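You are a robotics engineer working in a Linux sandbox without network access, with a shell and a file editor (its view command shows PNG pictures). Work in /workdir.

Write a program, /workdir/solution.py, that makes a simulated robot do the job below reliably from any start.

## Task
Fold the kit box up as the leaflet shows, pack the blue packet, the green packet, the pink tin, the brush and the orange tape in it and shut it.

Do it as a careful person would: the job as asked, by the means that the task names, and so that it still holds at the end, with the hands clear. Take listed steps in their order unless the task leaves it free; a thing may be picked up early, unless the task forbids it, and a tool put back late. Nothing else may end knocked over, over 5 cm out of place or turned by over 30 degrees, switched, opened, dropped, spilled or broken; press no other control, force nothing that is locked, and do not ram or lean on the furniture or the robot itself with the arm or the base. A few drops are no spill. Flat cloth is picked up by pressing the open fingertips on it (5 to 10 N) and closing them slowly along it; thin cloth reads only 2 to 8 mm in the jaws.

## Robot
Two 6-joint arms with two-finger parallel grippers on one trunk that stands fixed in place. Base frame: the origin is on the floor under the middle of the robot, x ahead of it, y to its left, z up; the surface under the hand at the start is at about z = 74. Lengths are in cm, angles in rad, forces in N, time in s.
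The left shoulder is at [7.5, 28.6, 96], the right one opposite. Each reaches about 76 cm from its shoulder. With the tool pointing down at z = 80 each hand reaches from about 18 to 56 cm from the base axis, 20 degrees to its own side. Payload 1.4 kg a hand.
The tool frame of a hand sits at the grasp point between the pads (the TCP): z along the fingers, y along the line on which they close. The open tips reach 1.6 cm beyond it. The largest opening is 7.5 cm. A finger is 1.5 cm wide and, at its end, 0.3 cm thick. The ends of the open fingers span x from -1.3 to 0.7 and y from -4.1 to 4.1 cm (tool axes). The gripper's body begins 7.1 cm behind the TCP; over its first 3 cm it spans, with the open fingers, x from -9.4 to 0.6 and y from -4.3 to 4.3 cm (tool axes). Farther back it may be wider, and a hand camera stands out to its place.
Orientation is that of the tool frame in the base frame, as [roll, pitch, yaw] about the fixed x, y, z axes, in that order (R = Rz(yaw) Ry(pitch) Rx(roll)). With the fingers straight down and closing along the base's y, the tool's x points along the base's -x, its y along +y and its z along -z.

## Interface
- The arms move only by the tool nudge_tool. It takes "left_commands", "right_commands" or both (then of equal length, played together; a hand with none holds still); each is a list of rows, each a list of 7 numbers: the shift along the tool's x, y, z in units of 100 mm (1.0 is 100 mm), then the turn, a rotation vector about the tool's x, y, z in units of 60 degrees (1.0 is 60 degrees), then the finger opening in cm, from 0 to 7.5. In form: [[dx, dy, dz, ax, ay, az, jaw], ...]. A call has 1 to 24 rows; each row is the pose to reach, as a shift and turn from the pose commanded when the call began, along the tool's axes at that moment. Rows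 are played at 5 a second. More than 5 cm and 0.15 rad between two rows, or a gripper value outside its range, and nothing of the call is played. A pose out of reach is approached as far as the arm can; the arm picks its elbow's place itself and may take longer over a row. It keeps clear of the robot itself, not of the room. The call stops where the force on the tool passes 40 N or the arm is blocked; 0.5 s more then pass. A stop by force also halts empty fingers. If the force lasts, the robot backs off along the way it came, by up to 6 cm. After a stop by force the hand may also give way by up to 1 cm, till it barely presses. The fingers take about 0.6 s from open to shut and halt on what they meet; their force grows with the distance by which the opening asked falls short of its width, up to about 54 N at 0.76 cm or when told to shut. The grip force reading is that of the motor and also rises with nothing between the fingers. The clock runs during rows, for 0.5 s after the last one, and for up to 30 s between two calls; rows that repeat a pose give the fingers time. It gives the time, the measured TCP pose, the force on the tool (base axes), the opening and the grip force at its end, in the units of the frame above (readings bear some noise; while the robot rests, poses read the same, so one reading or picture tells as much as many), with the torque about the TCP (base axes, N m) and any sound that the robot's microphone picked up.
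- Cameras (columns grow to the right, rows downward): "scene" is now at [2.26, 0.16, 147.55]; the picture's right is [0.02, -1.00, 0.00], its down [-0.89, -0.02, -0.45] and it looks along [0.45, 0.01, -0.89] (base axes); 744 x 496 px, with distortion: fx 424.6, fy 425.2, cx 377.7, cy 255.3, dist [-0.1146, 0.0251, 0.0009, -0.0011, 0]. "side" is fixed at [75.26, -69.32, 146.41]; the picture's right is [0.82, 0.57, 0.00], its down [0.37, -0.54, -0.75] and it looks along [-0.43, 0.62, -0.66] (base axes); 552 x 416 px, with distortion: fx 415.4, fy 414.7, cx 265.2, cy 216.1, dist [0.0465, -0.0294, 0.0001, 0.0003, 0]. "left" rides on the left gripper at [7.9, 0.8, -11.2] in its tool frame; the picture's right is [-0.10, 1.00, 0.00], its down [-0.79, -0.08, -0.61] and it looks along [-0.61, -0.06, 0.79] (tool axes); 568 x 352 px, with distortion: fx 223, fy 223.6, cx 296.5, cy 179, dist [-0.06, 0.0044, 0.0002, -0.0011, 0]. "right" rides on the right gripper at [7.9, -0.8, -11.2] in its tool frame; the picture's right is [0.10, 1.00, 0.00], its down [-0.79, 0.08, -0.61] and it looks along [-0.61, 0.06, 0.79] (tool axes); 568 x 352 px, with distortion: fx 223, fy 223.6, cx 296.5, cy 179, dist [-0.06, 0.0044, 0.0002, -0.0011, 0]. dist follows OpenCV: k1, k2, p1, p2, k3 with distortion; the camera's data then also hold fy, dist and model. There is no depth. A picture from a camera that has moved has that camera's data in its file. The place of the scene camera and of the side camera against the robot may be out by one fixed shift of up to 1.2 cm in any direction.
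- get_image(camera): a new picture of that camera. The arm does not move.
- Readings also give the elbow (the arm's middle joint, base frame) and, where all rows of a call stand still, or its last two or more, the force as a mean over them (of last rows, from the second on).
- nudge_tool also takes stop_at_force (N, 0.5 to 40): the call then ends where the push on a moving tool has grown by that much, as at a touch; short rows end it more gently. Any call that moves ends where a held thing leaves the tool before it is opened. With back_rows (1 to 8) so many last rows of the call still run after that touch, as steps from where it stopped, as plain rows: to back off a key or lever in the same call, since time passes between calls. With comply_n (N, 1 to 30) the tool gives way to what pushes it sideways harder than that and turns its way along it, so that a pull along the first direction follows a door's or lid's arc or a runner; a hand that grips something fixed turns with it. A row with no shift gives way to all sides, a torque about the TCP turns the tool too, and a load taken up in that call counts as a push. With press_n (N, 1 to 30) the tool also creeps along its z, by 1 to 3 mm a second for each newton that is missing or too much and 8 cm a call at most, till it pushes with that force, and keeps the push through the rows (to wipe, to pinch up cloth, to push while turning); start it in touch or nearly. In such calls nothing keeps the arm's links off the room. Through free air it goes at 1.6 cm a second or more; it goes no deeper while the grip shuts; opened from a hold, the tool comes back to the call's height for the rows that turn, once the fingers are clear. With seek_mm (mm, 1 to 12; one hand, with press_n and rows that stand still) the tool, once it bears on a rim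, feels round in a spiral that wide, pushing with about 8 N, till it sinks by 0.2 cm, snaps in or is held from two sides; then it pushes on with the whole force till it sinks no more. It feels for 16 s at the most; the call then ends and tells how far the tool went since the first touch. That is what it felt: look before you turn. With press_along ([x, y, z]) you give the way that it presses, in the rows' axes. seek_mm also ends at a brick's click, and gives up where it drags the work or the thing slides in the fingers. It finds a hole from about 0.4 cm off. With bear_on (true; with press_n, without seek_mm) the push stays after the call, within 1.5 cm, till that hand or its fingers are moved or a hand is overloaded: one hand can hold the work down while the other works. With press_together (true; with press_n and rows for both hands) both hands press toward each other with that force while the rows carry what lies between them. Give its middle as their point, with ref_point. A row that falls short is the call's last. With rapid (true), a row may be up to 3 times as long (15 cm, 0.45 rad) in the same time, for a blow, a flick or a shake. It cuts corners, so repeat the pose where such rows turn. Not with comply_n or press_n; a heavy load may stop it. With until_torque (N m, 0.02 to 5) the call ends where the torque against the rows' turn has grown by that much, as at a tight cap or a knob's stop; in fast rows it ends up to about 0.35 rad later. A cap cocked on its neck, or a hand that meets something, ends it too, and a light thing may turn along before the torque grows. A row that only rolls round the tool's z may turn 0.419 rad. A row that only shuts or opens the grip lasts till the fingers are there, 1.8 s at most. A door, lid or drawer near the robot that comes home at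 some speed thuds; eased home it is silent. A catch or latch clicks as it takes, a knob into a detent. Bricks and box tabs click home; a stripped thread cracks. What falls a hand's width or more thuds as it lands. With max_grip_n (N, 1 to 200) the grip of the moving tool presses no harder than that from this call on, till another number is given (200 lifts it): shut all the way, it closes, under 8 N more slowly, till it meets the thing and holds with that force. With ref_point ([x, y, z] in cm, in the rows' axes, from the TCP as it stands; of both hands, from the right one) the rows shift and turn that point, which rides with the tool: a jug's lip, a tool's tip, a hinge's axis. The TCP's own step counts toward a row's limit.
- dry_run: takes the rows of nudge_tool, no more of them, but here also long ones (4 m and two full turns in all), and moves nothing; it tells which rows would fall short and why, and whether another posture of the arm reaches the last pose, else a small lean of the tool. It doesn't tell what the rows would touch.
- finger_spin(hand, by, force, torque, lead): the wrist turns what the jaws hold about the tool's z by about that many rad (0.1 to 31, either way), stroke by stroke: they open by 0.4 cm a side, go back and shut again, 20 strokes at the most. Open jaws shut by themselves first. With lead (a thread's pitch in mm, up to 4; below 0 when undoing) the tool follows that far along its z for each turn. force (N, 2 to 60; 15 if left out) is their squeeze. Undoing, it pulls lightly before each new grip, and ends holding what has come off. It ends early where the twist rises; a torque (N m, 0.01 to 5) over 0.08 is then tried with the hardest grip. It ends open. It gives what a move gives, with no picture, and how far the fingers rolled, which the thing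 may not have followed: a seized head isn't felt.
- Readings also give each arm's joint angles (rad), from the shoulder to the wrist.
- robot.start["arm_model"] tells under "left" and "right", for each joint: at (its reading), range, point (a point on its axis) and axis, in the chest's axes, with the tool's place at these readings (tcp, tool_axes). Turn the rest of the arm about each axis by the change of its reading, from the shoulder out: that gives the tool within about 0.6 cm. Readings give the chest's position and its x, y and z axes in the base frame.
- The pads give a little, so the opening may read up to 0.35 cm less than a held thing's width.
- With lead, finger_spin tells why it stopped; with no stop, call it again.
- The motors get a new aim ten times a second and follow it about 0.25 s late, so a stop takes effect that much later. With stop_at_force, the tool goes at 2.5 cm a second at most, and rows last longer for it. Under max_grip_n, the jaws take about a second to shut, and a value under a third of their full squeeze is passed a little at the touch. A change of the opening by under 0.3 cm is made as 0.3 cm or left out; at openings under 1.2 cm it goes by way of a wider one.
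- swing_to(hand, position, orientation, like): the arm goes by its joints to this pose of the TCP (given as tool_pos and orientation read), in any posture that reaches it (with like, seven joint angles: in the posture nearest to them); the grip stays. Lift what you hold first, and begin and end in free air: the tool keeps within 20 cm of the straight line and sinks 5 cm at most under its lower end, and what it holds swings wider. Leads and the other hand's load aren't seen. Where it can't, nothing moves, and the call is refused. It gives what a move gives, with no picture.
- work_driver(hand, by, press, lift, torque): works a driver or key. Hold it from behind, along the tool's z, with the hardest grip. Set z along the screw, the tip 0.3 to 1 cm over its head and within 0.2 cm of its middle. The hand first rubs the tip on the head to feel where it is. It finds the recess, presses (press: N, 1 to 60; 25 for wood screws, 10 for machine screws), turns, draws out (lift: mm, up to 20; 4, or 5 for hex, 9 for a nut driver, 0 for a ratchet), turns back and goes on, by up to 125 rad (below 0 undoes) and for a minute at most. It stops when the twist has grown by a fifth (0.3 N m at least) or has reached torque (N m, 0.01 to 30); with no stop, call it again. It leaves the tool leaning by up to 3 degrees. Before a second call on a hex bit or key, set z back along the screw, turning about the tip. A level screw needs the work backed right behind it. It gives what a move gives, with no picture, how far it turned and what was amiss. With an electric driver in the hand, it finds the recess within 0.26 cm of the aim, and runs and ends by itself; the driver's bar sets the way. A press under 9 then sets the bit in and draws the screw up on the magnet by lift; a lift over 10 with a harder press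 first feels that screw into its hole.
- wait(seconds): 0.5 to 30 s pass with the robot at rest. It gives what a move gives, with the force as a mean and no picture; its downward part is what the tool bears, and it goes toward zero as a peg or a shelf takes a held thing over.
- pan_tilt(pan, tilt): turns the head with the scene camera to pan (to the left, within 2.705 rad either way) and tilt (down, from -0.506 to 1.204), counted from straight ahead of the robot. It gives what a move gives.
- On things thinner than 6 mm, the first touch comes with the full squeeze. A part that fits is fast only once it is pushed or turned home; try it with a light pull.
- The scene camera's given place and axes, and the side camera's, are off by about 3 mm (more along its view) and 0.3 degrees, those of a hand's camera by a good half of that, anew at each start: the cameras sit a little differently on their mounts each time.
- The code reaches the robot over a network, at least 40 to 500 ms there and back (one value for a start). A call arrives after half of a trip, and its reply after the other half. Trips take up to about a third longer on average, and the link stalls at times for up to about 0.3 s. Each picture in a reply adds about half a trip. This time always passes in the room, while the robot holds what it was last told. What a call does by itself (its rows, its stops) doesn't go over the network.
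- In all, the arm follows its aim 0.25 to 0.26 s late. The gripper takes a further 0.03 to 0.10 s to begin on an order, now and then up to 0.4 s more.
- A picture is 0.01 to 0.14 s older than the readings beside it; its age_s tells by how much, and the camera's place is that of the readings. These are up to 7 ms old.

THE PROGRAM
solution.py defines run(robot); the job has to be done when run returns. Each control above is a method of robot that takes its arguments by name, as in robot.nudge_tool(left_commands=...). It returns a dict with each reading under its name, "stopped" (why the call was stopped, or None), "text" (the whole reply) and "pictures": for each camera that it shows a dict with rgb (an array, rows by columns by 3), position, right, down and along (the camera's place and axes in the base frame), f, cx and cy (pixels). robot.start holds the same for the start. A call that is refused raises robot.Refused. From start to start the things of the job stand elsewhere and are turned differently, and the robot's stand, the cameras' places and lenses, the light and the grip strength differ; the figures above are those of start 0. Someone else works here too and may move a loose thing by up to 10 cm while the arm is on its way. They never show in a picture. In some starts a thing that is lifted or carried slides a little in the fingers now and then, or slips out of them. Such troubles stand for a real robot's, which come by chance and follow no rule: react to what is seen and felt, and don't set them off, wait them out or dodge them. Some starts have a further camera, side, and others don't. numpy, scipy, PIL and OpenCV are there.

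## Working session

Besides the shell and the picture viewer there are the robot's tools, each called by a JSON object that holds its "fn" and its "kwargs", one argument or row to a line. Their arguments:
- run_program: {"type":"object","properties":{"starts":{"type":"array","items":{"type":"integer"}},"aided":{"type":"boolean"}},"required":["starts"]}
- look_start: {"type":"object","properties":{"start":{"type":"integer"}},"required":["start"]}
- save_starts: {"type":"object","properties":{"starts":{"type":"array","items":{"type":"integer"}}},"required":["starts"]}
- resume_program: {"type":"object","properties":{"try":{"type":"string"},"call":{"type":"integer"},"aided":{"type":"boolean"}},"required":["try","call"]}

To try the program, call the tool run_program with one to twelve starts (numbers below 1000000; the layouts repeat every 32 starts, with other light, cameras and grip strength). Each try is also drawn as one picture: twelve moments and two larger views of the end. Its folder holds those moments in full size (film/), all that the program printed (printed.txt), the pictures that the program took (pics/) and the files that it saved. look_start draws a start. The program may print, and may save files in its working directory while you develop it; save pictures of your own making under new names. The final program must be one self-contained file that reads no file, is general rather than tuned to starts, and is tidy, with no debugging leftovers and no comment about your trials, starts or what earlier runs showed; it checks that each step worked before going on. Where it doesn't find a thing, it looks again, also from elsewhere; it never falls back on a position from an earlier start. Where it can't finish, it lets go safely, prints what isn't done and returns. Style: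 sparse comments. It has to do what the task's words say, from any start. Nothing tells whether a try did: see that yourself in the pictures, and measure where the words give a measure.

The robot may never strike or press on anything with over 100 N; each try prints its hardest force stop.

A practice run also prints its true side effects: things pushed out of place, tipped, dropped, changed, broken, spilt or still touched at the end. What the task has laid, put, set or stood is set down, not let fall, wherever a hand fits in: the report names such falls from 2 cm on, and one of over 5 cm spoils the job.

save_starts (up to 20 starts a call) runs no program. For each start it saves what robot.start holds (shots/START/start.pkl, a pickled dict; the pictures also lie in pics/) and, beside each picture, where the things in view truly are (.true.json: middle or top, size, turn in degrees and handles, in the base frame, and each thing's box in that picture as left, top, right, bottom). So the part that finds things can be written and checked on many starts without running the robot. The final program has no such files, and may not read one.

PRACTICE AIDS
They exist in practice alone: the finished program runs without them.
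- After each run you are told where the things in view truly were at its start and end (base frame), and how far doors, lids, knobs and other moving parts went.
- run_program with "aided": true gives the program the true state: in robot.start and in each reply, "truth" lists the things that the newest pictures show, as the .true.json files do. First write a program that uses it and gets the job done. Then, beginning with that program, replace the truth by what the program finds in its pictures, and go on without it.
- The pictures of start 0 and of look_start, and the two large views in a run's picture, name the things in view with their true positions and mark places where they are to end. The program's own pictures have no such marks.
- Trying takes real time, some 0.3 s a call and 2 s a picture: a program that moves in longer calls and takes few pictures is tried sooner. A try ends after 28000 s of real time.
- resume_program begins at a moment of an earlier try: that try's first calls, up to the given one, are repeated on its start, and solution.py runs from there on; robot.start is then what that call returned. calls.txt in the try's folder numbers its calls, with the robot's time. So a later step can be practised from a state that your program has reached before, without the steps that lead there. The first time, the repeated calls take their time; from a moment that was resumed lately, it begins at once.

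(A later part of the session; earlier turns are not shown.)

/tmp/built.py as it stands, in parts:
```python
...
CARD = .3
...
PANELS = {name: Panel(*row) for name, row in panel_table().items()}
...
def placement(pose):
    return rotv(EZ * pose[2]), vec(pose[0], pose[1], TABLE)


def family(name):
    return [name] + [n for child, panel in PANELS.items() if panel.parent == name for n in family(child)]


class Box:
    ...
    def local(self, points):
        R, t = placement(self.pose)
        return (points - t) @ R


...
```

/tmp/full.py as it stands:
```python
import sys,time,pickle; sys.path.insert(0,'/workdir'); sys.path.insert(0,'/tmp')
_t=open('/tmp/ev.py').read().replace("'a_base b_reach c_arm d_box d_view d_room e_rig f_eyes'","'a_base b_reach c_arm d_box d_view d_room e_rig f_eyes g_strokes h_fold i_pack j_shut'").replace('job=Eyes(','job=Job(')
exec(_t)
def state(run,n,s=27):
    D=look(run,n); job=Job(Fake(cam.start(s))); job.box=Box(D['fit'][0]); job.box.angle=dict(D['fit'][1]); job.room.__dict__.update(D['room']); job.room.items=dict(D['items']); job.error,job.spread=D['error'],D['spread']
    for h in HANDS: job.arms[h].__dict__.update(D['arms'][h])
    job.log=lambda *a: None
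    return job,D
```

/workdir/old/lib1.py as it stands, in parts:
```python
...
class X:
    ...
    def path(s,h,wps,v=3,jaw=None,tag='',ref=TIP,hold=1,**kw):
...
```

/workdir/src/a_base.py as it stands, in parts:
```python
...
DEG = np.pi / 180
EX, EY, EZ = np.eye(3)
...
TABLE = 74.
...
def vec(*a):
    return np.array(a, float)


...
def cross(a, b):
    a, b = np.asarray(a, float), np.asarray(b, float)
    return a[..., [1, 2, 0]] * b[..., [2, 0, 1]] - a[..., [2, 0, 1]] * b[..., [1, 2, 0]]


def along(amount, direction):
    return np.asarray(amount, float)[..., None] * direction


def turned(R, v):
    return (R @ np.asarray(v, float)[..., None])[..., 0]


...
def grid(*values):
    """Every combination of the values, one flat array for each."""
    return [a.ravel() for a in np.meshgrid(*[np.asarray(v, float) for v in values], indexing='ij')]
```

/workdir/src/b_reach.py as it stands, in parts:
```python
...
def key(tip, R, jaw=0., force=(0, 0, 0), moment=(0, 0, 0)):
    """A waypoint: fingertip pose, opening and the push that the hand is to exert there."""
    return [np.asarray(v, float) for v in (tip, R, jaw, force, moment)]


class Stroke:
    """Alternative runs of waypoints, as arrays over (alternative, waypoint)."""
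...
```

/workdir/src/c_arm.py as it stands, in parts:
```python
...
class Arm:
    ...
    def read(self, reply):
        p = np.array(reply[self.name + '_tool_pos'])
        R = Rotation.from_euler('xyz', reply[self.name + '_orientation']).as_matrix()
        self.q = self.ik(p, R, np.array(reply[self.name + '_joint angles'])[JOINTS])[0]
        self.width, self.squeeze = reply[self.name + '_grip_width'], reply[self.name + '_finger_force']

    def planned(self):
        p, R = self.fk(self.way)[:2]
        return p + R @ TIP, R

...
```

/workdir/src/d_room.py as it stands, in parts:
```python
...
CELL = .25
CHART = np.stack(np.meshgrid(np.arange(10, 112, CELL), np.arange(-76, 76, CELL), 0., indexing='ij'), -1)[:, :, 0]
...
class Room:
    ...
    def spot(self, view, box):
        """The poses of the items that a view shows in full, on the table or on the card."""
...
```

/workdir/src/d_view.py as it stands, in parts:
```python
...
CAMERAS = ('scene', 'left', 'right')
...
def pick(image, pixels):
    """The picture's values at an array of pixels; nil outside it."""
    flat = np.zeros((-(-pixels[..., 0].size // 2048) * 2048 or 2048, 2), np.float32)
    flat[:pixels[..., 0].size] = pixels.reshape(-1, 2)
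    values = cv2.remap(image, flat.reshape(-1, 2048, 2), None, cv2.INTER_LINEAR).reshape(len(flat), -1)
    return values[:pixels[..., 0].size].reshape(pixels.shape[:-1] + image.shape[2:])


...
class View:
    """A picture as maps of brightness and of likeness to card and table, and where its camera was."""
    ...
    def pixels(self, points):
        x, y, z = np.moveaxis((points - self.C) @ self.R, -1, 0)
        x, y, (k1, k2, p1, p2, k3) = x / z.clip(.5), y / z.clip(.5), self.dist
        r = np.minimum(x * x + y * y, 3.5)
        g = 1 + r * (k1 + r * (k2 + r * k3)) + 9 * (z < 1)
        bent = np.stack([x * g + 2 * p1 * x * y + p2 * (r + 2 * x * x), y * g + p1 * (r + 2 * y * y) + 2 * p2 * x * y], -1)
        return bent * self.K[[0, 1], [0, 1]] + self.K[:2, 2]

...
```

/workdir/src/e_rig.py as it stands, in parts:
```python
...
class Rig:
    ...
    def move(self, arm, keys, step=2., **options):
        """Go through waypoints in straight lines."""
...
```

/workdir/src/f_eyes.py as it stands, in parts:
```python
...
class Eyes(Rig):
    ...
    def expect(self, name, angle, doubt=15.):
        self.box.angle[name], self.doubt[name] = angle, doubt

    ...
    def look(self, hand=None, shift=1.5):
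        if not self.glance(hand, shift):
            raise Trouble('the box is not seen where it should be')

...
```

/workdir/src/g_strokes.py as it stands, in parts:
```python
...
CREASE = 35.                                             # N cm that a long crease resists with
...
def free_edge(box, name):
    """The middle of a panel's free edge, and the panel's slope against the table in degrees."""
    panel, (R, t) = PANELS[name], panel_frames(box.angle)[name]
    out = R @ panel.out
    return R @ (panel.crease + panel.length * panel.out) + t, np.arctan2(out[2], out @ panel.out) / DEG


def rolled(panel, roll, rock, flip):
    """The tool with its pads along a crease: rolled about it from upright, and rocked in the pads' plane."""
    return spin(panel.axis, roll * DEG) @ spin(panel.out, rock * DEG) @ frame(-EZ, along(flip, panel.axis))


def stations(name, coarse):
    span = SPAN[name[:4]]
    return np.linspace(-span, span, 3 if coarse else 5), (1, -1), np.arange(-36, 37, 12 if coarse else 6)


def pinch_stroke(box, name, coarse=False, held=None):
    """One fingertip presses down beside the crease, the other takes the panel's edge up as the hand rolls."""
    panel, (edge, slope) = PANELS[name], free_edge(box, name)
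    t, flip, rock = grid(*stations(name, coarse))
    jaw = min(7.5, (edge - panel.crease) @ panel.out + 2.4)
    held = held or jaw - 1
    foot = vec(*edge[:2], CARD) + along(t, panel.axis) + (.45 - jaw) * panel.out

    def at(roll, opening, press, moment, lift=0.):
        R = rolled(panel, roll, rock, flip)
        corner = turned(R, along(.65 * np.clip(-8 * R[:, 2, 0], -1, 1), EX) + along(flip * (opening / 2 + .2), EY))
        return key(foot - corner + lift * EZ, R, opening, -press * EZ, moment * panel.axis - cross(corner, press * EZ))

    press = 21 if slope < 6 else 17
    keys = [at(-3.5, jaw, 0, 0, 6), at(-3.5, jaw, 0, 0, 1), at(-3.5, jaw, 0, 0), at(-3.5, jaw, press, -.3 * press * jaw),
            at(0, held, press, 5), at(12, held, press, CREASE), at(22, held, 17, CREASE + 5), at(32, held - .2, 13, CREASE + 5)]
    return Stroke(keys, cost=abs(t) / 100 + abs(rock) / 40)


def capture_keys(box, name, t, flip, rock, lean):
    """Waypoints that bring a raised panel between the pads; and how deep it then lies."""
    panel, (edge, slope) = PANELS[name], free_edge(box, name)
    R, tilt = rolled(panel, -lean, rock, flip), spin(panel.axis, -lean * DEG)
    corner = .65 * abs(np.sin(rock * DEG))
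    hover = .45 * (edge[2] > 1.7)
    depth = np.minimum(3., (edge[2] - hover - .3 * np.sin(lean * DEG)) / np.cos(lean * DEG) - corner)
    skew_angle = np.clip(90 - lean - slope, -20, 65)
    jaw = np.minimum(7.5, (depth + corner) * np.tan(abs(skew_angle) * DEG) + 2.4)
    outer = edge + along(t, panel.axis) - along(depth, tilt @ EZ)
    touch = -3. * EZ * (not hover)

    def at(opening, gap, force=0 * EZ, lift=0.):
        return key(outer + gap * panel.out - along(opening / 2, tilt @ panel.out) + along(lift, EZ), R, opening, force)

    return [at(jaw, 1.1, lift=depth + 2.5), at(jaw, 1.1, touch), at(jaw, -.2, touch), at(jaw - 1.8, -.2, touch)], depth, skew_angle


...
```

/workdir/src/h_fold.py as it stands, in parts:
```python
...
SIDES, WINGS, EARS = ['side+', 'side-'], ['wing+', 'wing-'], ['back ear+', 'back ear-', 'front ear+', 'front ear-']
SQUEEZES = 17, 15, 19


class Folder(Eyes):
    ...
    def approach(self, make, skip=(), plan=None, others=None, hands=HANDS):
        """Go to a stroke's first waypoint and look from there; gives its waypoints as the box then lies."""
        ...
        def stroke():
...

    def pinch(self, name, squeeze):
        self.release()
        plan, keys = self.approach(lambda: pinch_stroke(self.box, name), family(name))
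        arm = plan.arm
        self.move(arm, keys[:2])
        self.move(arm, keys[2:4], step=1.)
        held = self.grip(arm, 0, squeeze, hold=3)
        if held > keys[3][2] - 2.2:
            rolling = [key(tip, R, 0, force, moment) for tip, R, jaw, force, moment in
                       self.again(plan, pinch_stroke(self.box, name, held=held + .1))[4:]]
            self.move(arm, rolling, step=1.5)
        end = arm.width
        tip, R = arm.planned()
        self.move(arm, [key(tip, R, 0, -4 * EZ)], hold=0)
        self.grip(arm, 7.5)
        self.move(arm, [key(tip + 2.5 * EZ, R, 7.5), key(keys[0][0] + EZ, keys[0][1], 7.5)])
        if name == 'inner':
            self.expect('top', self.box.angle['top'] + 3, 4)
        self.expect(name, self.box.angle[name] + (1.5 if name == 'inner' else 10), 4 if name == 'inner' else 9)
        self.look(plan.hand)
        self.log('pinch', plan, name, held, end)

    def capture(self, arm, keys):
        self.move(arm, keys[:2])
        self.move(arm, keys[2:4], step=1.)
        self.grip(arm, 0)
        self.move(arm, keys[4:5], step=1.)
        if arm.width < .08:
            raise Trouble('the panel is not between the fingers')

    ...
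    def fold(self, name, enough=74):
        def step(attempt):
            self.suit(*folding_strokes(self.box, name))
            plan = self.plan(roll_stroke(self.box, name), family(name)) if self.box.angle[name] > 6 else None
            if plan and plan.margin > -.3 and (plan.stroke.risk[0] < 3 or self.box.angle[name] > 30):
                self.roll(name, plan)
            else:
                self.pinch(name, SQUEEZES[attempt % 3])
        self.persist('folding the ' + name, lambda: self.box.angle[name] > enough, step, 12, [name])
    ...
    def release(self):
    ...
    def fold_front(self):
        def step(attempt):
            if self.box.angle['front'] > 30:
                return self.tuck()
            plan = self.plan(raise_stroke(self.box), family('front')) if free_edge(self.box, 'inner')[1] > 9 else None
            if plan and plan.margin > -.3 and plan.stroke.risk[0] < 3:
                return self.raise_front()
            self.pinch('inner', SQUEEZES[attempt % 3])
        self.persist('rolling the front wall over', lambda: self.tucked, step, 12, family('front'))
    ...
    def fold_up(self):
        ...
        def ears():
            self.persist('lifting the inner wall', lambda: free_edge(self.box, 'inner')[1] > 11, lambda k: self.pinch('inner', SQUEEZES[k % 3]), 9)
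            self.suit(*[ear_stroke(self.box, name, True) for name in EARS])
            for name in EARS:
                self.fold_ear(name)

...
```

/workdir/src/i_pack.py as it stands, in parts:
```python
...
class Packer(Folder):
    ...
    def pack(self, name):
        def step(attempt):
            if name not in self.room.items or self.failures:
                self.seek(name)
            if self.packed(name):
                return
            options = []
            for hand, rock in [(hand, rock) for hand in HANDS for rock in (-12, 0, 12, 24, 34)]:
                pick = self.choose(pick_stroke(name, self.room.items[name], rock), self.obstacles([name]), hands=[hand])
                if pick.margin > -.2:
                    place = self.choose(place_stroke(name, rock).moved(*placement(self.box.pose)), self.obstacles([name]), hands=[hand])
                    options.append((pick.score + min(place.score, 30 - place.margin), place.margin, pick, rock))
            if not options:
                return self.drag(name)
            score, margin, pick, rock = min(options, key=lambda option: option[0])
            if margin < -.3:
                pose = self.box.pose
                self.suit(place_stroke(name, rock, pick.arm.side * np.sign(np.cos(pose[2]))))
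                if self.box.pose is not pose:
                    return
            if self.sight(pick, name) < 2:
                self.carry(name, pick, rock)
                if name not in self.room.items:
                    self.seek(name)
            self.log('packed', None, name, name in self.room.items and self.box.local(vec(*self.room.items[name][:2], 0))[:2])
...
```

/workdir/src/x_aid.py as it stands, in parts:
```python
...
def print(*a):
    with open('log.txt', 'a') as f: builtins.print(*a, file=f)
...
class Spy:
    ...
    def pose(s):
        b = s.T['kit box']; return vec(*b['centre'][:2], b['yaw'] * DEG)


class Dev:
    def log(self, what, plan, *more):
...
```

```bash
cd /workdir; python3 - <<'E'
import sys; sys.path.append('/tmp'); from sub import *
s=open(G).read()
a=s.index('def pinch_stroke'); b=s.index('def capture_keys')
s=s[:a]+'''def pinch_stroke(box, name, coarse=False):
    """One fingertip presses down at the crease, the other clamps the panel's edge and takes it up as the hand rolls."""
    panel, (edge, slope) = PANELS[name], free_edge(box, name)
    t, flip, rock, top = grid(*stations(name, coarse), [32] if coarse else (26, 32, 37, 42))
    span = panel.length * np.cos(slope * DEG)
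    crease = vec(*edge[:2], CARD) - span * panel.out + along(t, panel.axis)

    def at(roll, jaw, press=0., moment=0., pull=0., inward=0., lift=0.):
        R, press, wide = rolled(panel, roll, rock, flip), along(press + 0 * t, EZ), max(jaw, span - .5)
        corner = turned(R, along(.65 * np.clip(-8 * R[:, 2, 0], -1, 1), EX) + along(flip * (wide / 2 + .1), EY))
        return key(crease - inward * panel.out - corner + lift * EZ, R, jaw, -press - pull * panel.out, moment * panel.axis - cross(corner, press))

    jaw, last = span + 1.7, span - (1.3 if slope < 7 else 2.3)
    keys = [at(-3.5, jaw, inward=.9, lift=lift) for lift in (6, 1, 0)] + [at(-3.5, jaw, 20, -5 * jaw, inward=.9), at(-4, span - .55, 20, -5 * span, 2)]
    keys += [at(2, span - .9, 20, 12, 4), at(9, span - 1.3, 20, 28, 2), at(.6 * top, last, 18, CREASE + 5), at(top, last, 25 - .32 * top, CREASE + 10)]
    return Stroke(keys, abs(t) / 100 + abs(rock) / 25 + (42 - top) / 14, top=top)


'''+s[b:]
open(G,'w').write(s)
s=open(H).read()
a=s.index('    def pinch(self'); b=s.index('    def capture(self')
s=s[:a]+'''    def pinch(self, name):
        self.release()
        plan, keys = self.approach(lambda: pinch_stroke(self.box, name), family(name))
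        arm, out, before = plan.arm, placement(self.box.pose)[0] @ PANELS[name].out, free_edge(self.box, name)[1]
        self.move(arm, keys[:2])
        self.move(arm, keys[2:4], step=1.)
        self.move(arm, keys[4:5], step=.5, hold=2, max_grip_n=29)
        held = arm.width, arm.squeeze
        self.move(arm, keys[5:], step=1.5)
        end = arm.width, arm.squeeze
        tip, R = arm.planned()
        self.move(arm, [key(tip, R, arm.jaw, -3 * EZ)], hold=0)
        self.move(arm, [key(tip + .9 * out + .5 * EZ, R, min(7.5, arm.width + 2.2))], max_grip_n=200)
        self.move(arm, [key(tip + 2.5 * EZ + out, R, 7.5), key(keys[0][0] + EZ, keys[0][1], 7.5)])
        if name == 'inner':
            self.expect('top', self.box.angle['top'] + 3, 4)
        self.expect(name, self.box.angle[name] + (3 if name == 'inner' else 12), 5 if name == 'inner' else 9)
        self.look(plan.hand)
        self.log('pinch', plan, name, plan.stroke.top, vec(*held, *end))
        if free_edge(self.box, name)[1] < before + 4:
            self.failures.append(plan)

'''+s[b:]
s=s.replace("SQUEEZES = 17, 15, 19\n","").replace("self.pinch(name, SQUEEZES[attempt % 3])","self.pinch(name)").replace("self.pinch('inner', SQUEEZES[attempt % 3])","self.pinch('inner')").replace("lambda k: self.pinch('inner', SQUEEZES[k % 3])","lambda: self.pinch('inner')")
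s=s.replace("step(attempt)","step()")
open(H,'w').write(s)
E
cat src/i_pack.py src/j_shut.py src/d_room.py
```

```text
# ---------------------------------------------------------------- packing

SLOTS = {'blue packet': (-5, 3.9), 'green packet': (5.25, 3.9), 'pink tin': (3.6, -3), 'brush': (.25, 3.9), 'orange tape': (-3.6, -3)}


def across(name, yaw, rock, roll):
    """Tool orientations that close across an item, and the fingertips' offsets from the middle of its foot."""
    turn, rock, roll = grid(np.arange(0, 360, 15 if ITEMS[name][0] == ITEMS[name][1] else 180), rock, roll)
    R = spin(EZ, yaw + turn * DEG) @ spin(EY, rock * DEG) @ spin(EX, roll * DEG) @ frame(-EZ, EX)
    low = .3 + .65 * abs(R[:, 2, 0]) + ITEMS[name][1] / 2 * abs(R[:, 2, 1])
    return R, along(low, EZ) + .6 * R[:, :, 2] * vec(1, 1, 0), rock, roll


def pick_stroke(name, pose, rock):
    R, offset, rock, roll = across(name, pose[2], [rock], (-10, 0, 10))
    tip, jaw = vec(*pose[:2], TABLE) + offset, min(7.5, ITEMS[name][1] + 2.6)
    above = tip + along(8.5 - offset[:, 2], EZ) - 3 * R[:, :, 2] * vec(1, 1, 0)
    keys = [key(above, R, jaw), key(tip + 2.5 * EZ, R, jaw), key(tip + along(1.3 * abs(R[:, 2, 1]), EZ), R, jaw), key(tip, R, ITEMS[name][1])]
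    return Stroke(keys + [key(above, R, ITEMS[name][1])], abs(roll) / 6 + abs(rock - 8) / 25)


def place_stroke(name, held, hand=0):
    R, offset, rock, roll = across(name, np.pi / 2, held + vec(-10, 0, 10), [0])
    tip, jaw = vec(*SLOTS[name], CARD) + offset, ITEMS[name][1] + .9
    above = tip + along(8.5 - offset[:, 2], EZ)
    keys = [key(above, R, jaw), key(tip + 2.5 * EZ, R, jaw), key(tip, R, jaw, -1.5 * EZ), key(above, R, jaw)]
    return Stroke(keys, abs(rock - held) / 8, hand)


def drag_stroke(start, ends, cost):
    """The shut fingers press on an item and draw it along."""
    tools = leanings(60, 15, 8)
    i, j = (a.astype(int) for a in grid(range(len(tools)), range(len(ends))))
    R, pull = tools[i], unit(ends[j] - start)
    offset = along(1.8 + .65 * abs(R[:, 2, 0]), EZ)
    start, end, force = start + offset, ends[j] + offset, 2 * pull - 4.5 * EZ
    keys = [key(start + 6 * EZ - 4 * R[:, :, 2] * vec(1, 1, 0), R), key(start + .8 * EZ, R), key(start, R, 0, -4.5 * EZ), key(end, R, 0, force)]
    return Stroke(keys + [key(end, R), key(end + 6 * EZ, R)], cost[j] + 2 * (1 + R[:, 2, 2]))


class Packer(Folder):
    """Puts the items into the open box."""

    def footprint(self, name):
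        return self.box.local(self.room.top(name, self.room.items[name]))

    def packed(self, name):
        if name not in self.contents():
            return False
        u, v = self.footprint(name).T[:2]
        return abs(u).max() < 8.9 and -6.4 < v.min() and v.max() < 8.7

    def seek(self, name):
        """Look for an item with the head, and then with the hands."""
        self.room.items.pop(name, None)
        self.review()
        for x, y in zip(*grid((36, 52), (38, -38, 10, -10))):
            if name in self.room.items:
                return
            arm = self.arms['left' if y > 0 else 'right']
            self.viewpoint(arm, vec(x, y, TABLE + 20))
            self.glance(arm.name, 3)
            self.room.items.update(self.room.spot(self.views[1], self.box))
        if name not in self.room.items:
            raise Trouble(f'the {name} is not found')

    def sight(self, plan, name):
        """Go above an item and look at it from there; gives how far it is from where it was."""
        self.begin(plan)
        was = self.room.items.pop(name)
        self.look(plan.hand)
        self.room.items.update({n: pose for n, pose in self.room.spot(self.views[1], self.box).items() if n == name})
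        if name not in self.room.items:
            self.room.items[name] = was
            raise Trouble(f'the {name} is not under the hand')
        pose = self.room.items[name]
        pose[2] = was[2] + wrap(pose[2] - was[2], np.pi) * (ITEMS[name][0] > ITEMS[name][1])
        return norm((pose - was) * vec(1, 1, 6))

    def drag(self, name):
        """Draw an item to where it is easy to take, or to its place if it lies in the box."""
        start = vec(*self.room.items[name][:2], TABLE)
        if name in self.contents():
            ends, cost = self.box.world(vec(*SLOTS[name], 0))[None], np.zeros(1)
        else:
            way, far = grid(np.arange(16) * np.pi / 8, (5, 9, 14, 19))
            ends = start + along(far * np.cos(way), EX) + along(far * np.sin(way), EY)
            things = np.vstack([self.box.world(self.box.rims()), self.room.loose([name])])[:, :2]
            gaps = norm(np.linspace(start, ends, 5)[1:, :, None, :2] - things).min(-1) - ITEMS[name][0] / 2
            reach = np.hypot(ends[:, 0] - 6, abs(ends[:, 1]) - 30)
            cost = (np.exp(1 - gaps / 1.5).clip(0, 9).sum(0) + np.exp((reach - 48) / 7) + np.exp((28 - reach) / 3) + far / 20
                    + 99 * (self.room.rim_gap(ends) < 6))
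            ends, cost = ends[np.argsort(cost)[:5]], np.sort(cost)[:5]
        plan = self.choose(drag_stroke(start, ends, cost), self.obstacles([name]))
        if plan.margin < -.6:
            raise Trouble(f'the {name} is out of reach')
        if self.sight(plan, name) < 4:
            shift = vec(*self.room.items[name][:2], TABLE) - start
            self.move(plan.arm, [key(tip + shift, *rest) for tip, *rest in plan.keys], step=1.5)
            self.seek(name)
        self.log('drag', plan, name, self.room.items[name])

    def carry(self, name, pick, rock):
        arm, width = pick.arm, ITEMS[name][1]
        keys = pick_stroke(name, self.room.items[name], rock).keys(pick.index)
        self.move(arm, keys[:3], step=1.5)
        held = self.grip(arm, 0, 18, hold=5)
        if abs(held - width) > .9:
            raise Trouble(f'missed the {name}')
        del self.room.items[name]
        self.move(arm, [key(*k[:2]) for k in keys[3:]], step=1.5)
        place = self.plan(place_stroke(name, rock), others=self.arms[OTHER[arm.name]].balls(), hands=[arm.name])
        self.park(self.arms[OTHER[arm.name]], place.balls())
        self.travel(arm, key(*place.keys[0][:2]), 4., .1)
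        self.glance(arm.name)
        keys = self.again(place, place_stroke(name, rock))
        self.move(arm, [key(tip, R, 0, force) for tip, R, jaw, force, moment in keys[:3]], step=1.2)
        self.log('carry', pick, name, rock, place.margin, held, arm.width, self.box.local(arm.pose()[0]))
        self.grip(arm, keys[3][2], hold=4)
        self.move(arm, keys[3:], step=1.5)
        self.room.items.pop(name, None)
        self.look(arm.name)
        self.room.items.update({n: pose for n, pose in self.room.spot(self.views[1], self.box).items() if n == name})

    def pack(self, name):
        def step(attempt):
            if name not in self.room.items or self.failures:
                self.seek(name)
            if self.packed(name):
                return
            options = []
            for hand, rock in [(hand, rock) for hand in HANDS for rock in (-12, 0, 12, 24, 34)]:
                pick = self.choose(pick_stroke(name, self.room.items[name], rock), self.obstacles([name]), hands=[hand])
                if pick.margin > -.2:
                    place = self.choose(place_stroke(name, rock).moved(*placement(self.box.pose)), self.obstacles([name]), hands=[hand])
                    options.append((pick.score + min(place.score, 30 - place.margin), place.margin, pick, rock))
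            if not options:
                return self.drag(name)
            score, margin, pick, rock = min(options, key=lambda option: option[0])
            if margin < -.3:
                pose = self.box.pose
                self.suit(place_stroke(name, rock, pick.arm.side * np.sign(np.cos(pose[2]))))
                if self.box.pose is not pose:
                    return
            if self.sight(pick, name) < 2:
                self.carry(name, pick, rock)
                if name not in self.room.items:
                    self.seek(name)
            self.log('packed', None, name, name in self.room.items and self.box.local(vec(*self.room.items[name][:2], 0))[:2])
        self.persist('packing the ' + name, lambda: self.packed(name), step, 9)

    def pack_all(self):
        for name in list(ITEMS) * 2:
            self.pack(name)

# ---------------------------------------------------------------- shutting

class Job(Packer):
    """Raises the lid and shuts it, its flap tucked in behind the front wall."""

    def slope(self):
        return self.box.angle['back'] + self.box.angle['lid']

    def lift_lid(self, clasp, hand):
        plan = self.plan(lift_stroke(self.box), family('back'), clasp.arm.balls(), [hand])
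        plan, keys = self.bring(plan, lambda: lift_stroke(self.box))
        self.move(plan.arm, keys[:2])
        if self.grip(plan.arm, 0, 10, hold=4) < .08:
            raise Trouble('missed the wing')
        self.move(plan.arm, keys[2:8])
        self.move(plan.arm, keys[8:], max_grip_n=200)
        self.expect('back', self.box.angle['back'] + 9, 9)
        self.expect('lid', self.box.angle['lid'] + 4, 6)
        self.look(hand)
        self.log('lifted', plan)

    def raise_lid(self):
        lid, wall, ajar = family('back'), family('front') + EARS[2:], Box(self.box.pose)
        ajar.angle.update(back=max(15., self.box.angle['back']), lid=self.box.angle['lid'])
        self.suit(lift_stroke(self.box), push_stroke(ajar), clasp_stroke(ajar))
        push, clasp = self.partners(lambda: push_stroke(ajar), lid, lambda: clasp_stroke(ajar), wall, True)
        clasp, holding = self.approach(lambda: clasp_stroke(self.box), wall, clasp, push.balls()[:1], [clasp.hand])
        self.move(clasp.arm, holding[:2])
        if self.grip(clasp.arm, 0) < .08:
            raise Trouble('missed the front wall')
        self.move(clasp.arm, holding[2:4])
        for attempt in range(3):
            if lid_end(self.box)[2] < 3.5:
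                self.lift_lid(clasp, push.hand)
        if lid_end(self.box)[2] < 3:
            raise Trouble('the lid lies flat')
        push, keys = self.bring(self.plan(push_stroke(self.box), lid, clasp.balls(), [push.hand], True), lambda: push_stroke(self.box))
        holding = self.again(clasp, clasp_stroke(self.box))
        self.move(push.arm, keys[:3])
        self.move(push.arm, keys[3:9])
        self.move(clasp.arm, holding[2:3])
        self.move(clasp.arm, [key(holding[2][0] + .6 * placement(self.box.pose)[0][:, 1], holding[2][1], 2.1), holding[8]], step=1.)
        self.move(push.arm, keys[9:10])
        self.move(clasp.arm, holding[10:])
        self.move(push.arm, keys[10:11])
        self.room.items = {}
        self.expect('back', 89, 2)
        self.expect('lid', 57, 6)
        self.look(clasp.hand)
        self.log('over', push)
        if self.slope() < 130:
            raise Trouble('the lid has fallen back')
        self.cap(clasp.arm, push.arm, keys[11])

    def cap(self, arm, other, away):
        start, flap, v = self.slope() - 88, self.box.angle['flap'], placement(self.box.pose)[0][:, 1]

        def make():
            return cap_stroke(start, flap)

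        there = other.balls()
        cap = self.choose(make().moved(*placement(self.box.pose)), None, [there] * 3 + [there + 99] * 9, [arm.name], True)
        self.last = cap
        self.travel(arm, cap.keys[0])
        self.move(arm, cap.keys[1:3], step=1.)
        self.move(other, [away])
        prop = self.plan(prop_stroke(), NAMES, cap.balls(), [other.name])
        self.travel(other, prop.keys[0])
        self.expect('lid', max(start + 2, 64), 3)
        self.glance(other.name)
        self.log('took', cap)
        propping = self.again(prop, prop_stroke())
        self.move(other, propping[:4], step=1.)
        self.box.pose[:2] += (self.box.local(other.pose()[0])[1] - 9.7) * v[:2]
        keys, bias = self.again(cap, make()), np.zeros(3)
        for i in range(3, 8):
            bias = self.settle(arm, keys[i], bias, vec(3, 3, 1))
            self.log('cap', prop, i, bias, self.box.local(arm.pose()[0])[1:], self.box.local(keys[i][0])[1:])
        self.move(arm, keys[8:11], step=1.)
        self.move(arm, keys[11:])
        self.move(other, propping[4:])
        self.expect('back', 87, 2)
        self.expect('lid', 88, 10)
        self.expect('flap', 80, 20)
        self.look(arm.name)
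        self.log('shut', None)

    def shut(self):
        def step(attempt):
            if self.box.angle['back'] < 25:
                for name in EARS[:2]:
                    self.fold_ear(name, 77)
            self.release()
            self.raise_lid()
        self.persist('shutting the lid', lambda: self.slope() > 174, step, 1, ['back', 'lid', 'flap'])

# ---------------------------------------------------------------- the table and what is on it

# length, width, height of the coloured part, tone
ITEMS = {'blue packet': (8., 4.5, 1.8, (-.3, .45)), 'green packet': (6.5, 4., 1.8, (-.26, -1.)), 'pink tin': (4.6, 4.6, .5, (.6, .3)),
         'brush': (8., 3., 1.8, (.12, -.2)), 'orange tape': (5., 5., 1.8, (.58, -.8))}
CELL = .25
CHART = np.stack(np.meshgrid(np.arange(10, 112, CELL), np.arange(-76, 76, CELL), 0., indexing='ij'), -1)[:, :, 0]
SHEET, SLOPE = (42.5, 31.5), 75 * DEG                    # the leaflet on its stand


def disc(radius):
    return cv2.getStructuringElement(cv2.MORPH_ELLIPSE, (2 * int(radius / CELL) + 1,) * 2)


def opened(mask, radius):
    return cv2.morphologyEx(mask.astype(np.uint8), cv2.MORPH_OPEN, disc(radius))


def on_sheet(across, up):
    return along(across, EY) + along(up, vec(np.cos(SLOPE), 0, np.sin(SLOPE)))


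def placed(points, poses):
    return points @ np.swapaxes(spin(EZ, poses[..., 2]), -1, -2) + (poses * vec(1, 1, 0) + TABLE * EZ)[..., None, :]


class Room:
    """The table's edges, the leaflet's pose and those of the items, as last seen."""

    def __init__(self):
        self.near, self.far, self.right, self.left = -99., 199., -199., 199.
        self.leaflet, self.items, self.bare = None, {}, np.zeros(CHART.shape[:2], np.uint8)

    def survey(self, view, random):
        self.bare |= opened(view.likeness(CHART + TABLE * EZ, 1) > .3, 1.)
        count, labels, stats = cv2.connectedComponentsWithStats(self.bare)[:3]
        top = CHART[(stats[:, 4] > 1500)[labels] & (labels > 0)]
        if len(top) < 8000:
            return False
        (self.near, self.right, _), (self.far, self.left, _) = np.percentile(top, (.05, 99.95), axis=0)

        w, (across, up) = SHEET[0] / 2, grid(np.linspace(-1, 1, 15), (.4, 1.2, 3, 7, 12, 18))
        edge, rise = grid((-1, 1), np.arange(1, 14))
        paper = np.vstack([on_sheet(across * (w - .5), up), on_sheet(edge * (w - 1.3), rise)])
        around = np.vstack([on_sheet(across * w, 0) - along(up / 4 + .3, EX), on_sheet(edge * (w + .7), rise)])

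        def score(poses):
            seen = view.likeness(placed(paper, poses), 1)
            beside = view.likeness(placed(around, poses), 1)
            return beside.clip(-.3).sum(1) - np.maximum(seen, 3 * seen).sum(1) - 999 * (poses[:, 0] > self.far - 10)

        crowd = random.uniform((self.near + 20, self.right + w, -.4), (self.far - 10, self.left - w, .4), (1500, 3))
        pose, best = search(score, crowd, vec(1.5, 2, .06), random, 9)
        self.best = best
        if best > 150:
            self.leaflet = pose
        return self.leaflet is not None

    def spot(self, view, box):
        """The poses of the items that a view shows in full, on the table or on the card."""
        level = TABLE + .9
        pixels = view.pixels(CHART + level * EZ)
        tone, light, free = pick(view.tone, pixels), pick(view.maps, pixels)[..., 2], pick(np.float32(~view.robot), pixels) > .9

        def behind(shapes):
            mask = np.zeros(light.shape, np.uint8)
            for corners in shapes:
                shadow = view.C + along((view.C[2] - level) / np.maximum(view.C[2] - corners[:, 2], 1), corners - view.C)
                cv2.fillConvexPoly(mask, cv2.convexHull(np.round((shadow - CHART[0, 0])[:, 1::-1] / CELL).astype(np.int32)), 1)
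            return cv2.dilate(mask, disc(.5)) > 0

        R, t = stacked_frames(box.pose, box.angles())
        card = behind(panel.corners @ R.T + t for panel, R, t in zip(PANELS.values(), R[0], t[0]))
        x, y = CHART[..., 0], CHART[..., 1]
        free &= ~behind([placed(on_sheet(*grid(vec(-.5, .5) * SHEET[0], (0, SHEET[1]))), self.leaflet)])
        free &= (x > self.near - 4 * (norm(tone) > .35)) & (x < self.far) & (y > self.right) & (y < self.left)
        off_table, off_card = norm(tone - TONES[2]), norm(tone - 1.2 * TONES[1]) - .12
        dark = np.median(light[free & (off_table < .15)]) - light if (free & (off_table < .15)).any() else 0 * light
        contrast = np.where(card, np.maximum(np.minimum(off_table, off_card), dark - .9), off_table) * free
        thing = opened(contrast > .19, .6) > 0
        kind = norm(tone[..., None, :] - np.vstack([[item[3] for item in ITEMS.values()], TONES[2]])).argmin(-1)
        found = {}; self.misfit = {}; self.maps = contrast, dark
        for name in sorted(ITEMS, key=lambda name: name == 'brush'):
            length, width, height = ITEMS[name][:3]
            core = opened(thing & (kind == list(ITEMS).index(name)) & ((dark > .3) | (name != 'brush')), .3)
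            count, labels = cv2.connectedComponents(cv2.dilate(core, disc(1.6)))
            sizes = np.bincount(labels[core > 0], minlength=count)
            for label in [k for k in np.argsort(-sizes)[:4] if sizes[k] * CELL ** 2 > .2 * length * width]:
                blob = thing & (labels == label)
                shape = cv2.morphologyEx(np.float32(blob & (contrast > .45 * np.percentile(contrast[blob], 70))), cv2.MORPH_CLOSE, disc(2.))
                points = CHART[labels == label][:, :2]
                for z in (TABLE + 1.8 - height, TABLE + 1.8):
                    seen = view.C[:2] + (points - view.C[:2]) * (view.C[2] - level) / (view.C[2] - z)
                    points = points[pick(shape, (seen - CHART[0, 0, :2])[:, ::-1] / CELL) > .5]
                if len(points) < 50:
                    continue
                sides, axes = np.linalg.eigh(np.cov(points.T) * (16 if length == width else 12))
                misfit = self.misfit[name] = np.sqrt(abs(sides)) - (width, length)
                if abs(misfit).max() < 1.1:
                    found[name] = vec(*points.mean(0), np.arctan2(*axes[::-1, 1]))
                    thing &= ~blob
                    break
        return found

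    def gap(self, balls):
        """The gap between covered arms and the leaflet or the wall beside the table."""
        gaps = self.left + 1 - balls[..., 1]
        if self.leaflet is not None:
            R, t = placement(self.leaflet)
            x, y, z = np.moveaxis((balls - t) @ R, -1, 0)
            beyond = np.stack([z * np.cos(SLOPE) - x * np.sin(SLOPE), abs(y) - SHEET[0] / 2, z - SHEET[1]], -1)
            gaps = np.minimum(gaps, norm(beyond.clip(0)) + np.minimum(beyond.max(-1), 0))
        return (gaps - RADII).min(-1) - .5

    def footing(self, tip, R, jaw, force):
        """How well the table bears fingertips that press down, or feel their way along it."""
        inside = tip[..., 0] - self.near - 1 - abs(R[..., 0, 1]) * jaw / 2 * (force[..., 2] > -5)
        return np.where((force[..., 2] < -2.5) & (tip[..., 2] < TABLE + 2.5), 2 * inside, 9).min(-1)

    def rim_gap(self, points):
        """How far points are inside the table's edges and in front of the leaflet."""
        R, t = placement(self.leaflet)
        (x, y), (ahead, aside) = points.T[:2], ((points - t) @ R).T[:2]
        return np.minimum.reduce([x - self.near, self.left - y, y - self.right, np.maximum(-ahead, abs(aside) - SHEET[0] / 2)])

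    def top(self, name, pose):
        """Points on an item's top."""
        length, width = ITEMS[name][:2]
        x, y = grid(*[np.linspace(-.5, .5, 5)] * 2)
        shrink = np.minimum(1, .5 / (np.hypot(x, y) + 1e-9)) if length == width else 1
        return placed(np.c_[x * length * shrink, y * width * shrink, 0 * x + 1.8], pose)

    def loose(self, skip=()):
        return np.vstack([self.top(name, pose) for name, pose in self.items.items() if name not in skip] + [np.zeros((0, 3))])

    def fit(self, rims, pose, contents):
        """How much room the box has to spare at a pose, on the table and among the things."""
        low, loose = rims[rims[:, 2] < TABLE + 2.5][::2, :2], self.loose(contents)[:, :2]
        return min(self.rim_gap(np.maximum(rims, (self.near + 9, -999, 0))).min() - 1.5, rims[:, 0].mean() - self.near - 4,
                   pose[0] - self.near - (9 if contents else 5), norm(low[:, None] - loose).min(initial=9) - .8)
```

```bash
cd /workdir; cat > /tmp/t9.py <<'E'
exec(open('/tmp/full.py').read())
L=look('065_start27',0); ns=sorted(n for n in L if n>560); print(ns[:40])
ims=[]
for n in [x for x in ns if x>=655][:3]:
    job,D=state('065_start27',n)
    views=[View(c,{**p,'rgb':data.rgb(p)},job.arms,job.tally[c],job.error.reshape(3,12)[CAMERAS.index(c)]) for c,p in D['pics'].items() if c!='side']
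    for v in views:
        f=job.room.spot(v,job.box); print(n,v.camera,{k[:5]:job.box.local(p*vec(1,1,0))[:2] for k,p in f.items()},job.room.misfit)
        px=v.pixels(CHART+(TABLE+.9)*EZ); rgb=pick(np.float32(data.rgb(D['pics'][v.camera])),px)
        c=((job.box.pose[:2]-CHART[0,0,:2])/CELL).astype(int); sl=np.s_[c[0]-55:c[0]+55,c[1]-55:c[1]+55]
        con,dark=job.room.maps
        row=[rgb[sl][...,::-1],np.repeat((con[sl]*500).clip(0,255)[...,None],3,2),np.repeat((dark[sl]*100+50).clip(0,255)[...,None],3,2)]
        ims.append(cv2.resize(np.vstack([r[::-1,::-1] for r in row]).astype(np.uint8),None,fx=2,fy=2,interpolation=cv2.INTER_NEAREST))
cv2.imwrite('v/a.png',np.hstack(ims))
E
python3 /tmp/t9.py; sed -n 1,75p src/d_view.py
```

```text
[561, 566, 568, 571, 577, 582, 585, 591, 596, 598, 601, 605, 609, 613, 617, 621, 625, 629, 634, 635, 638, 642, 646, 650, 654, 660, 665, 667, 670, 674, 678, 682, 686, 690, 694, 698, 703, 704, 707, 711]
660 scene {'blue ': array([-5.52,  4.08])} {'blue packet': array([-0.45, -0.17]), 'green packet': array([-1.88, -2.4 ]), 'pink tin': array([-2.32, -0.08]), 'brush': array([-1.41, -5.53])}
660 left {} {'blue packet': array([ 0.41, -1.19]), 'green packet': array([-0.07,  1.65]), 'pink tin': array([-1.29, -0.61]), 'orange tape': array([-1.22,  2.65]), 'brush': array([2.75, 1.71])}
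665 scene {'blue ': array([-5.44,  4.06])} {'blue packet': array([-0.33, -0.19]), 'green packet': array([-0.79, -2.62]), 'pink tin': array([-2.7 , -0.47]), 'brush': array([1.69, 0.84])}
665 left {} {'blue packet': array([ 0.22, -1.63]), 'green packet': array([-0.06,  1.45]), 'pink tin': array([-2.68, -0.46]), 'brush': array([ 1.87, -1.83])}
667 scene {'blue ': array([-5.4 ,  4.02]), 'orang': array([25.84, 37.5 ])} {'blue packet': array([-0.29, -0.18]), 'green packet': array([-0.31,  1.43]), 'pink tin': array([-0.17,  1.94]), 'orange tape': array([0.09, 0.37]), 'brush': array([-1.44, -5.32])}

# ---------------------------------------------------------------- pictures

CAMERAS = ('scene', 'left', 'right')
TONES = np.array([(0, 0), (.17, -.27), (-.24, -.15)])    # grey, card, table, as log(red / green), log(blue / green)
SHROUD = np.vstack([BALLS + vec(0, 0, 0, .9, 0)] + [[0, .3 * s, 0, 2.1, .5 * s] for s in (1, -1)] + [[-4.4, 0, -8.6, 4.2, 0]])


def smooth(image, width):
    return cv2.GaussianBlur(np.asarray(image, np.float32), (0, 0), width)


def pick(image, pixels):
    """The picture's values at an array of pixels; nil outside it."""
    flat = np.zeros((-(-pixels[..., 0].size // 2048) * 2048 or 2048, 2), np.float32)
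    flat[:pixels[..., 0].size] = pixels.reshape(-1, 2)
    values = cv2.remap(image, flat.reshape(-1, 2048, 2), None, cv2.INTER_LINEAR).reshape(len(flat), -1)
    return values[:pixels[..., 0].size].reshape(pixels.shape[:-1] + image.shape[2:])


def search(score, crowd, jitter, random, rounds=7):
    """The parameters with the highest score, bred from a first crowd of guesses."""
    for k in range(rounds):
        scores = score(crowd)
        elite = crowd[np.argsort(-scores)[:12]]
        crowd = np.vstack([elite[:3], np.repeat(elite, 10, 0) + jitter * .65 ** k * random.normal(size=(10 * len(elite), len(elite[0])))])
    return elite[0], scores.max()


class View:
    """A picture as maps of brightness and of likeness to card and table, and where its camera was."""

    def __init__(self, camera, picture, arms, tally, error):
        self.camera, self.arm, self.dist = camera, arms.get(camera), np.array(picture['dist'], float)
        self.K = np.array([[picture['f'], 0, picture['cx']], [0, picture['fy'], picture['cy']], [0, 0, 1]])
        R = Rotation.from_matrix(np.c_[picture['right'], picture['down'], picture['along']]).as_matrix()
        p, Q = self.arm.fk(self.arm.q)[:2] if self.arm else (np.zeros(3), np.eye(3))
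        self.mount = Q.T @ R, Q.T @ (picture['position'] - p)
        self.q = self.arm and self.arm.true_q() - self.arm.offset
        self.place(error)

        logs = np.log(smooth(picture['rgb'], .7) + 4)
        tone, light = logs[..., ::2] - logs[..., 1:2], logs.mean(2)
        tally += np.histogram2d(*tone[::3, ::3][light[::3, ::3] > 3].T, 160, [(-.8, .8)] * 2)[0]
        density, shifts = np.log(smooth(tally / tally.sum(), 2) + 2e-5), np.array(grid(*[np.arange(-.25, .25, .005)] * 2)).T
        cast = shifts[pick(density, (shifts[:, None] + TONES)[..., ::-1] * 100 + 79.5).sum(1).argmax()]
        self.tone = (tone - cast).astype(np.float32)
        card, table = np.moveaxis(self.tone @ np.linalg.inv(TONES[1:]), -1, 0)
        grey = smooth(card + table, 1) < .5
        odd = smooth(np.maximum.reduce([-card, -table, card + table - 1.2]), 1) > .7
        self.robot = cv2.dilate((self.shrouded(arms.values(), light.shape) & grey).astype(np.uint8), np.ones((3, 3))) > 0
        clear = cv2.erode((~self.robot & ~odd).astype(np.uint8), np.ones((3, 3)), borderValue=0)
        self.maps = np.dstack([card.clip(0, 1), table.clip(0, 1), light, clear]).astype(np.float32)

    def place(self, error):
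        """Set the camera's pose, given the errors of the arm's six joints and of the mount."""
        p, R, P, A = self.arm.fk(self.q + error[:6]) if self.arm else (np.zeros(3), np.eye(3), 0, np.zeros((6, 3)))
        self.R, self.C = R @ rotv(error[9:]) @ self.mount[0], p + R @ (self.mount[1] + error[6:9])
        self.twists = np.c_[np.r_[cross(A, self.C - P).T, A.T], np.kron(np.eye(2), R)]

    def pixels(self, points):
        x, y, z = np.moveaxis((points - self.C) @ self.R, -1, 0)
        x, y, (k1, k2, p1, p2, k3) = x / z.clip(.5), y / z.clip(.5), self.dist
        r = np.minimum(x * x + y * y, 3.5)
        g = 1 + r * (k1 + r * (k2 + r * k3)) + 9 * (z < 1)
        bent = np.stack([x * g + 2 * p1 * x * y + p2 * (r + 2 * x * x), y * g + p1 * (r + 2 * y * y) + 2 * p2 * x * y], -1)
        return bent * self.K[[0, 1], [0, 1]] + self.K[:2, 2]

    def shrouded(self, arms, shape):
        """The pixels that may show the robot."""
        balls = [np.linspace((11, -35, 87, 6.5), (11, 35, 87, 6.5), 19)]
        for arm in arms:
            tip, R = arm.pose()
            balls.append(np.c_[on_hand(SHROUD, tip, R, arm.width), SHROUD[:, 3]])
            joints = np.vstack([tip + R @ vec(-4.4, 0, -18), posture(arm.side, tip, R)[2], vec(6, 30 * arm.side, 96)])
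```

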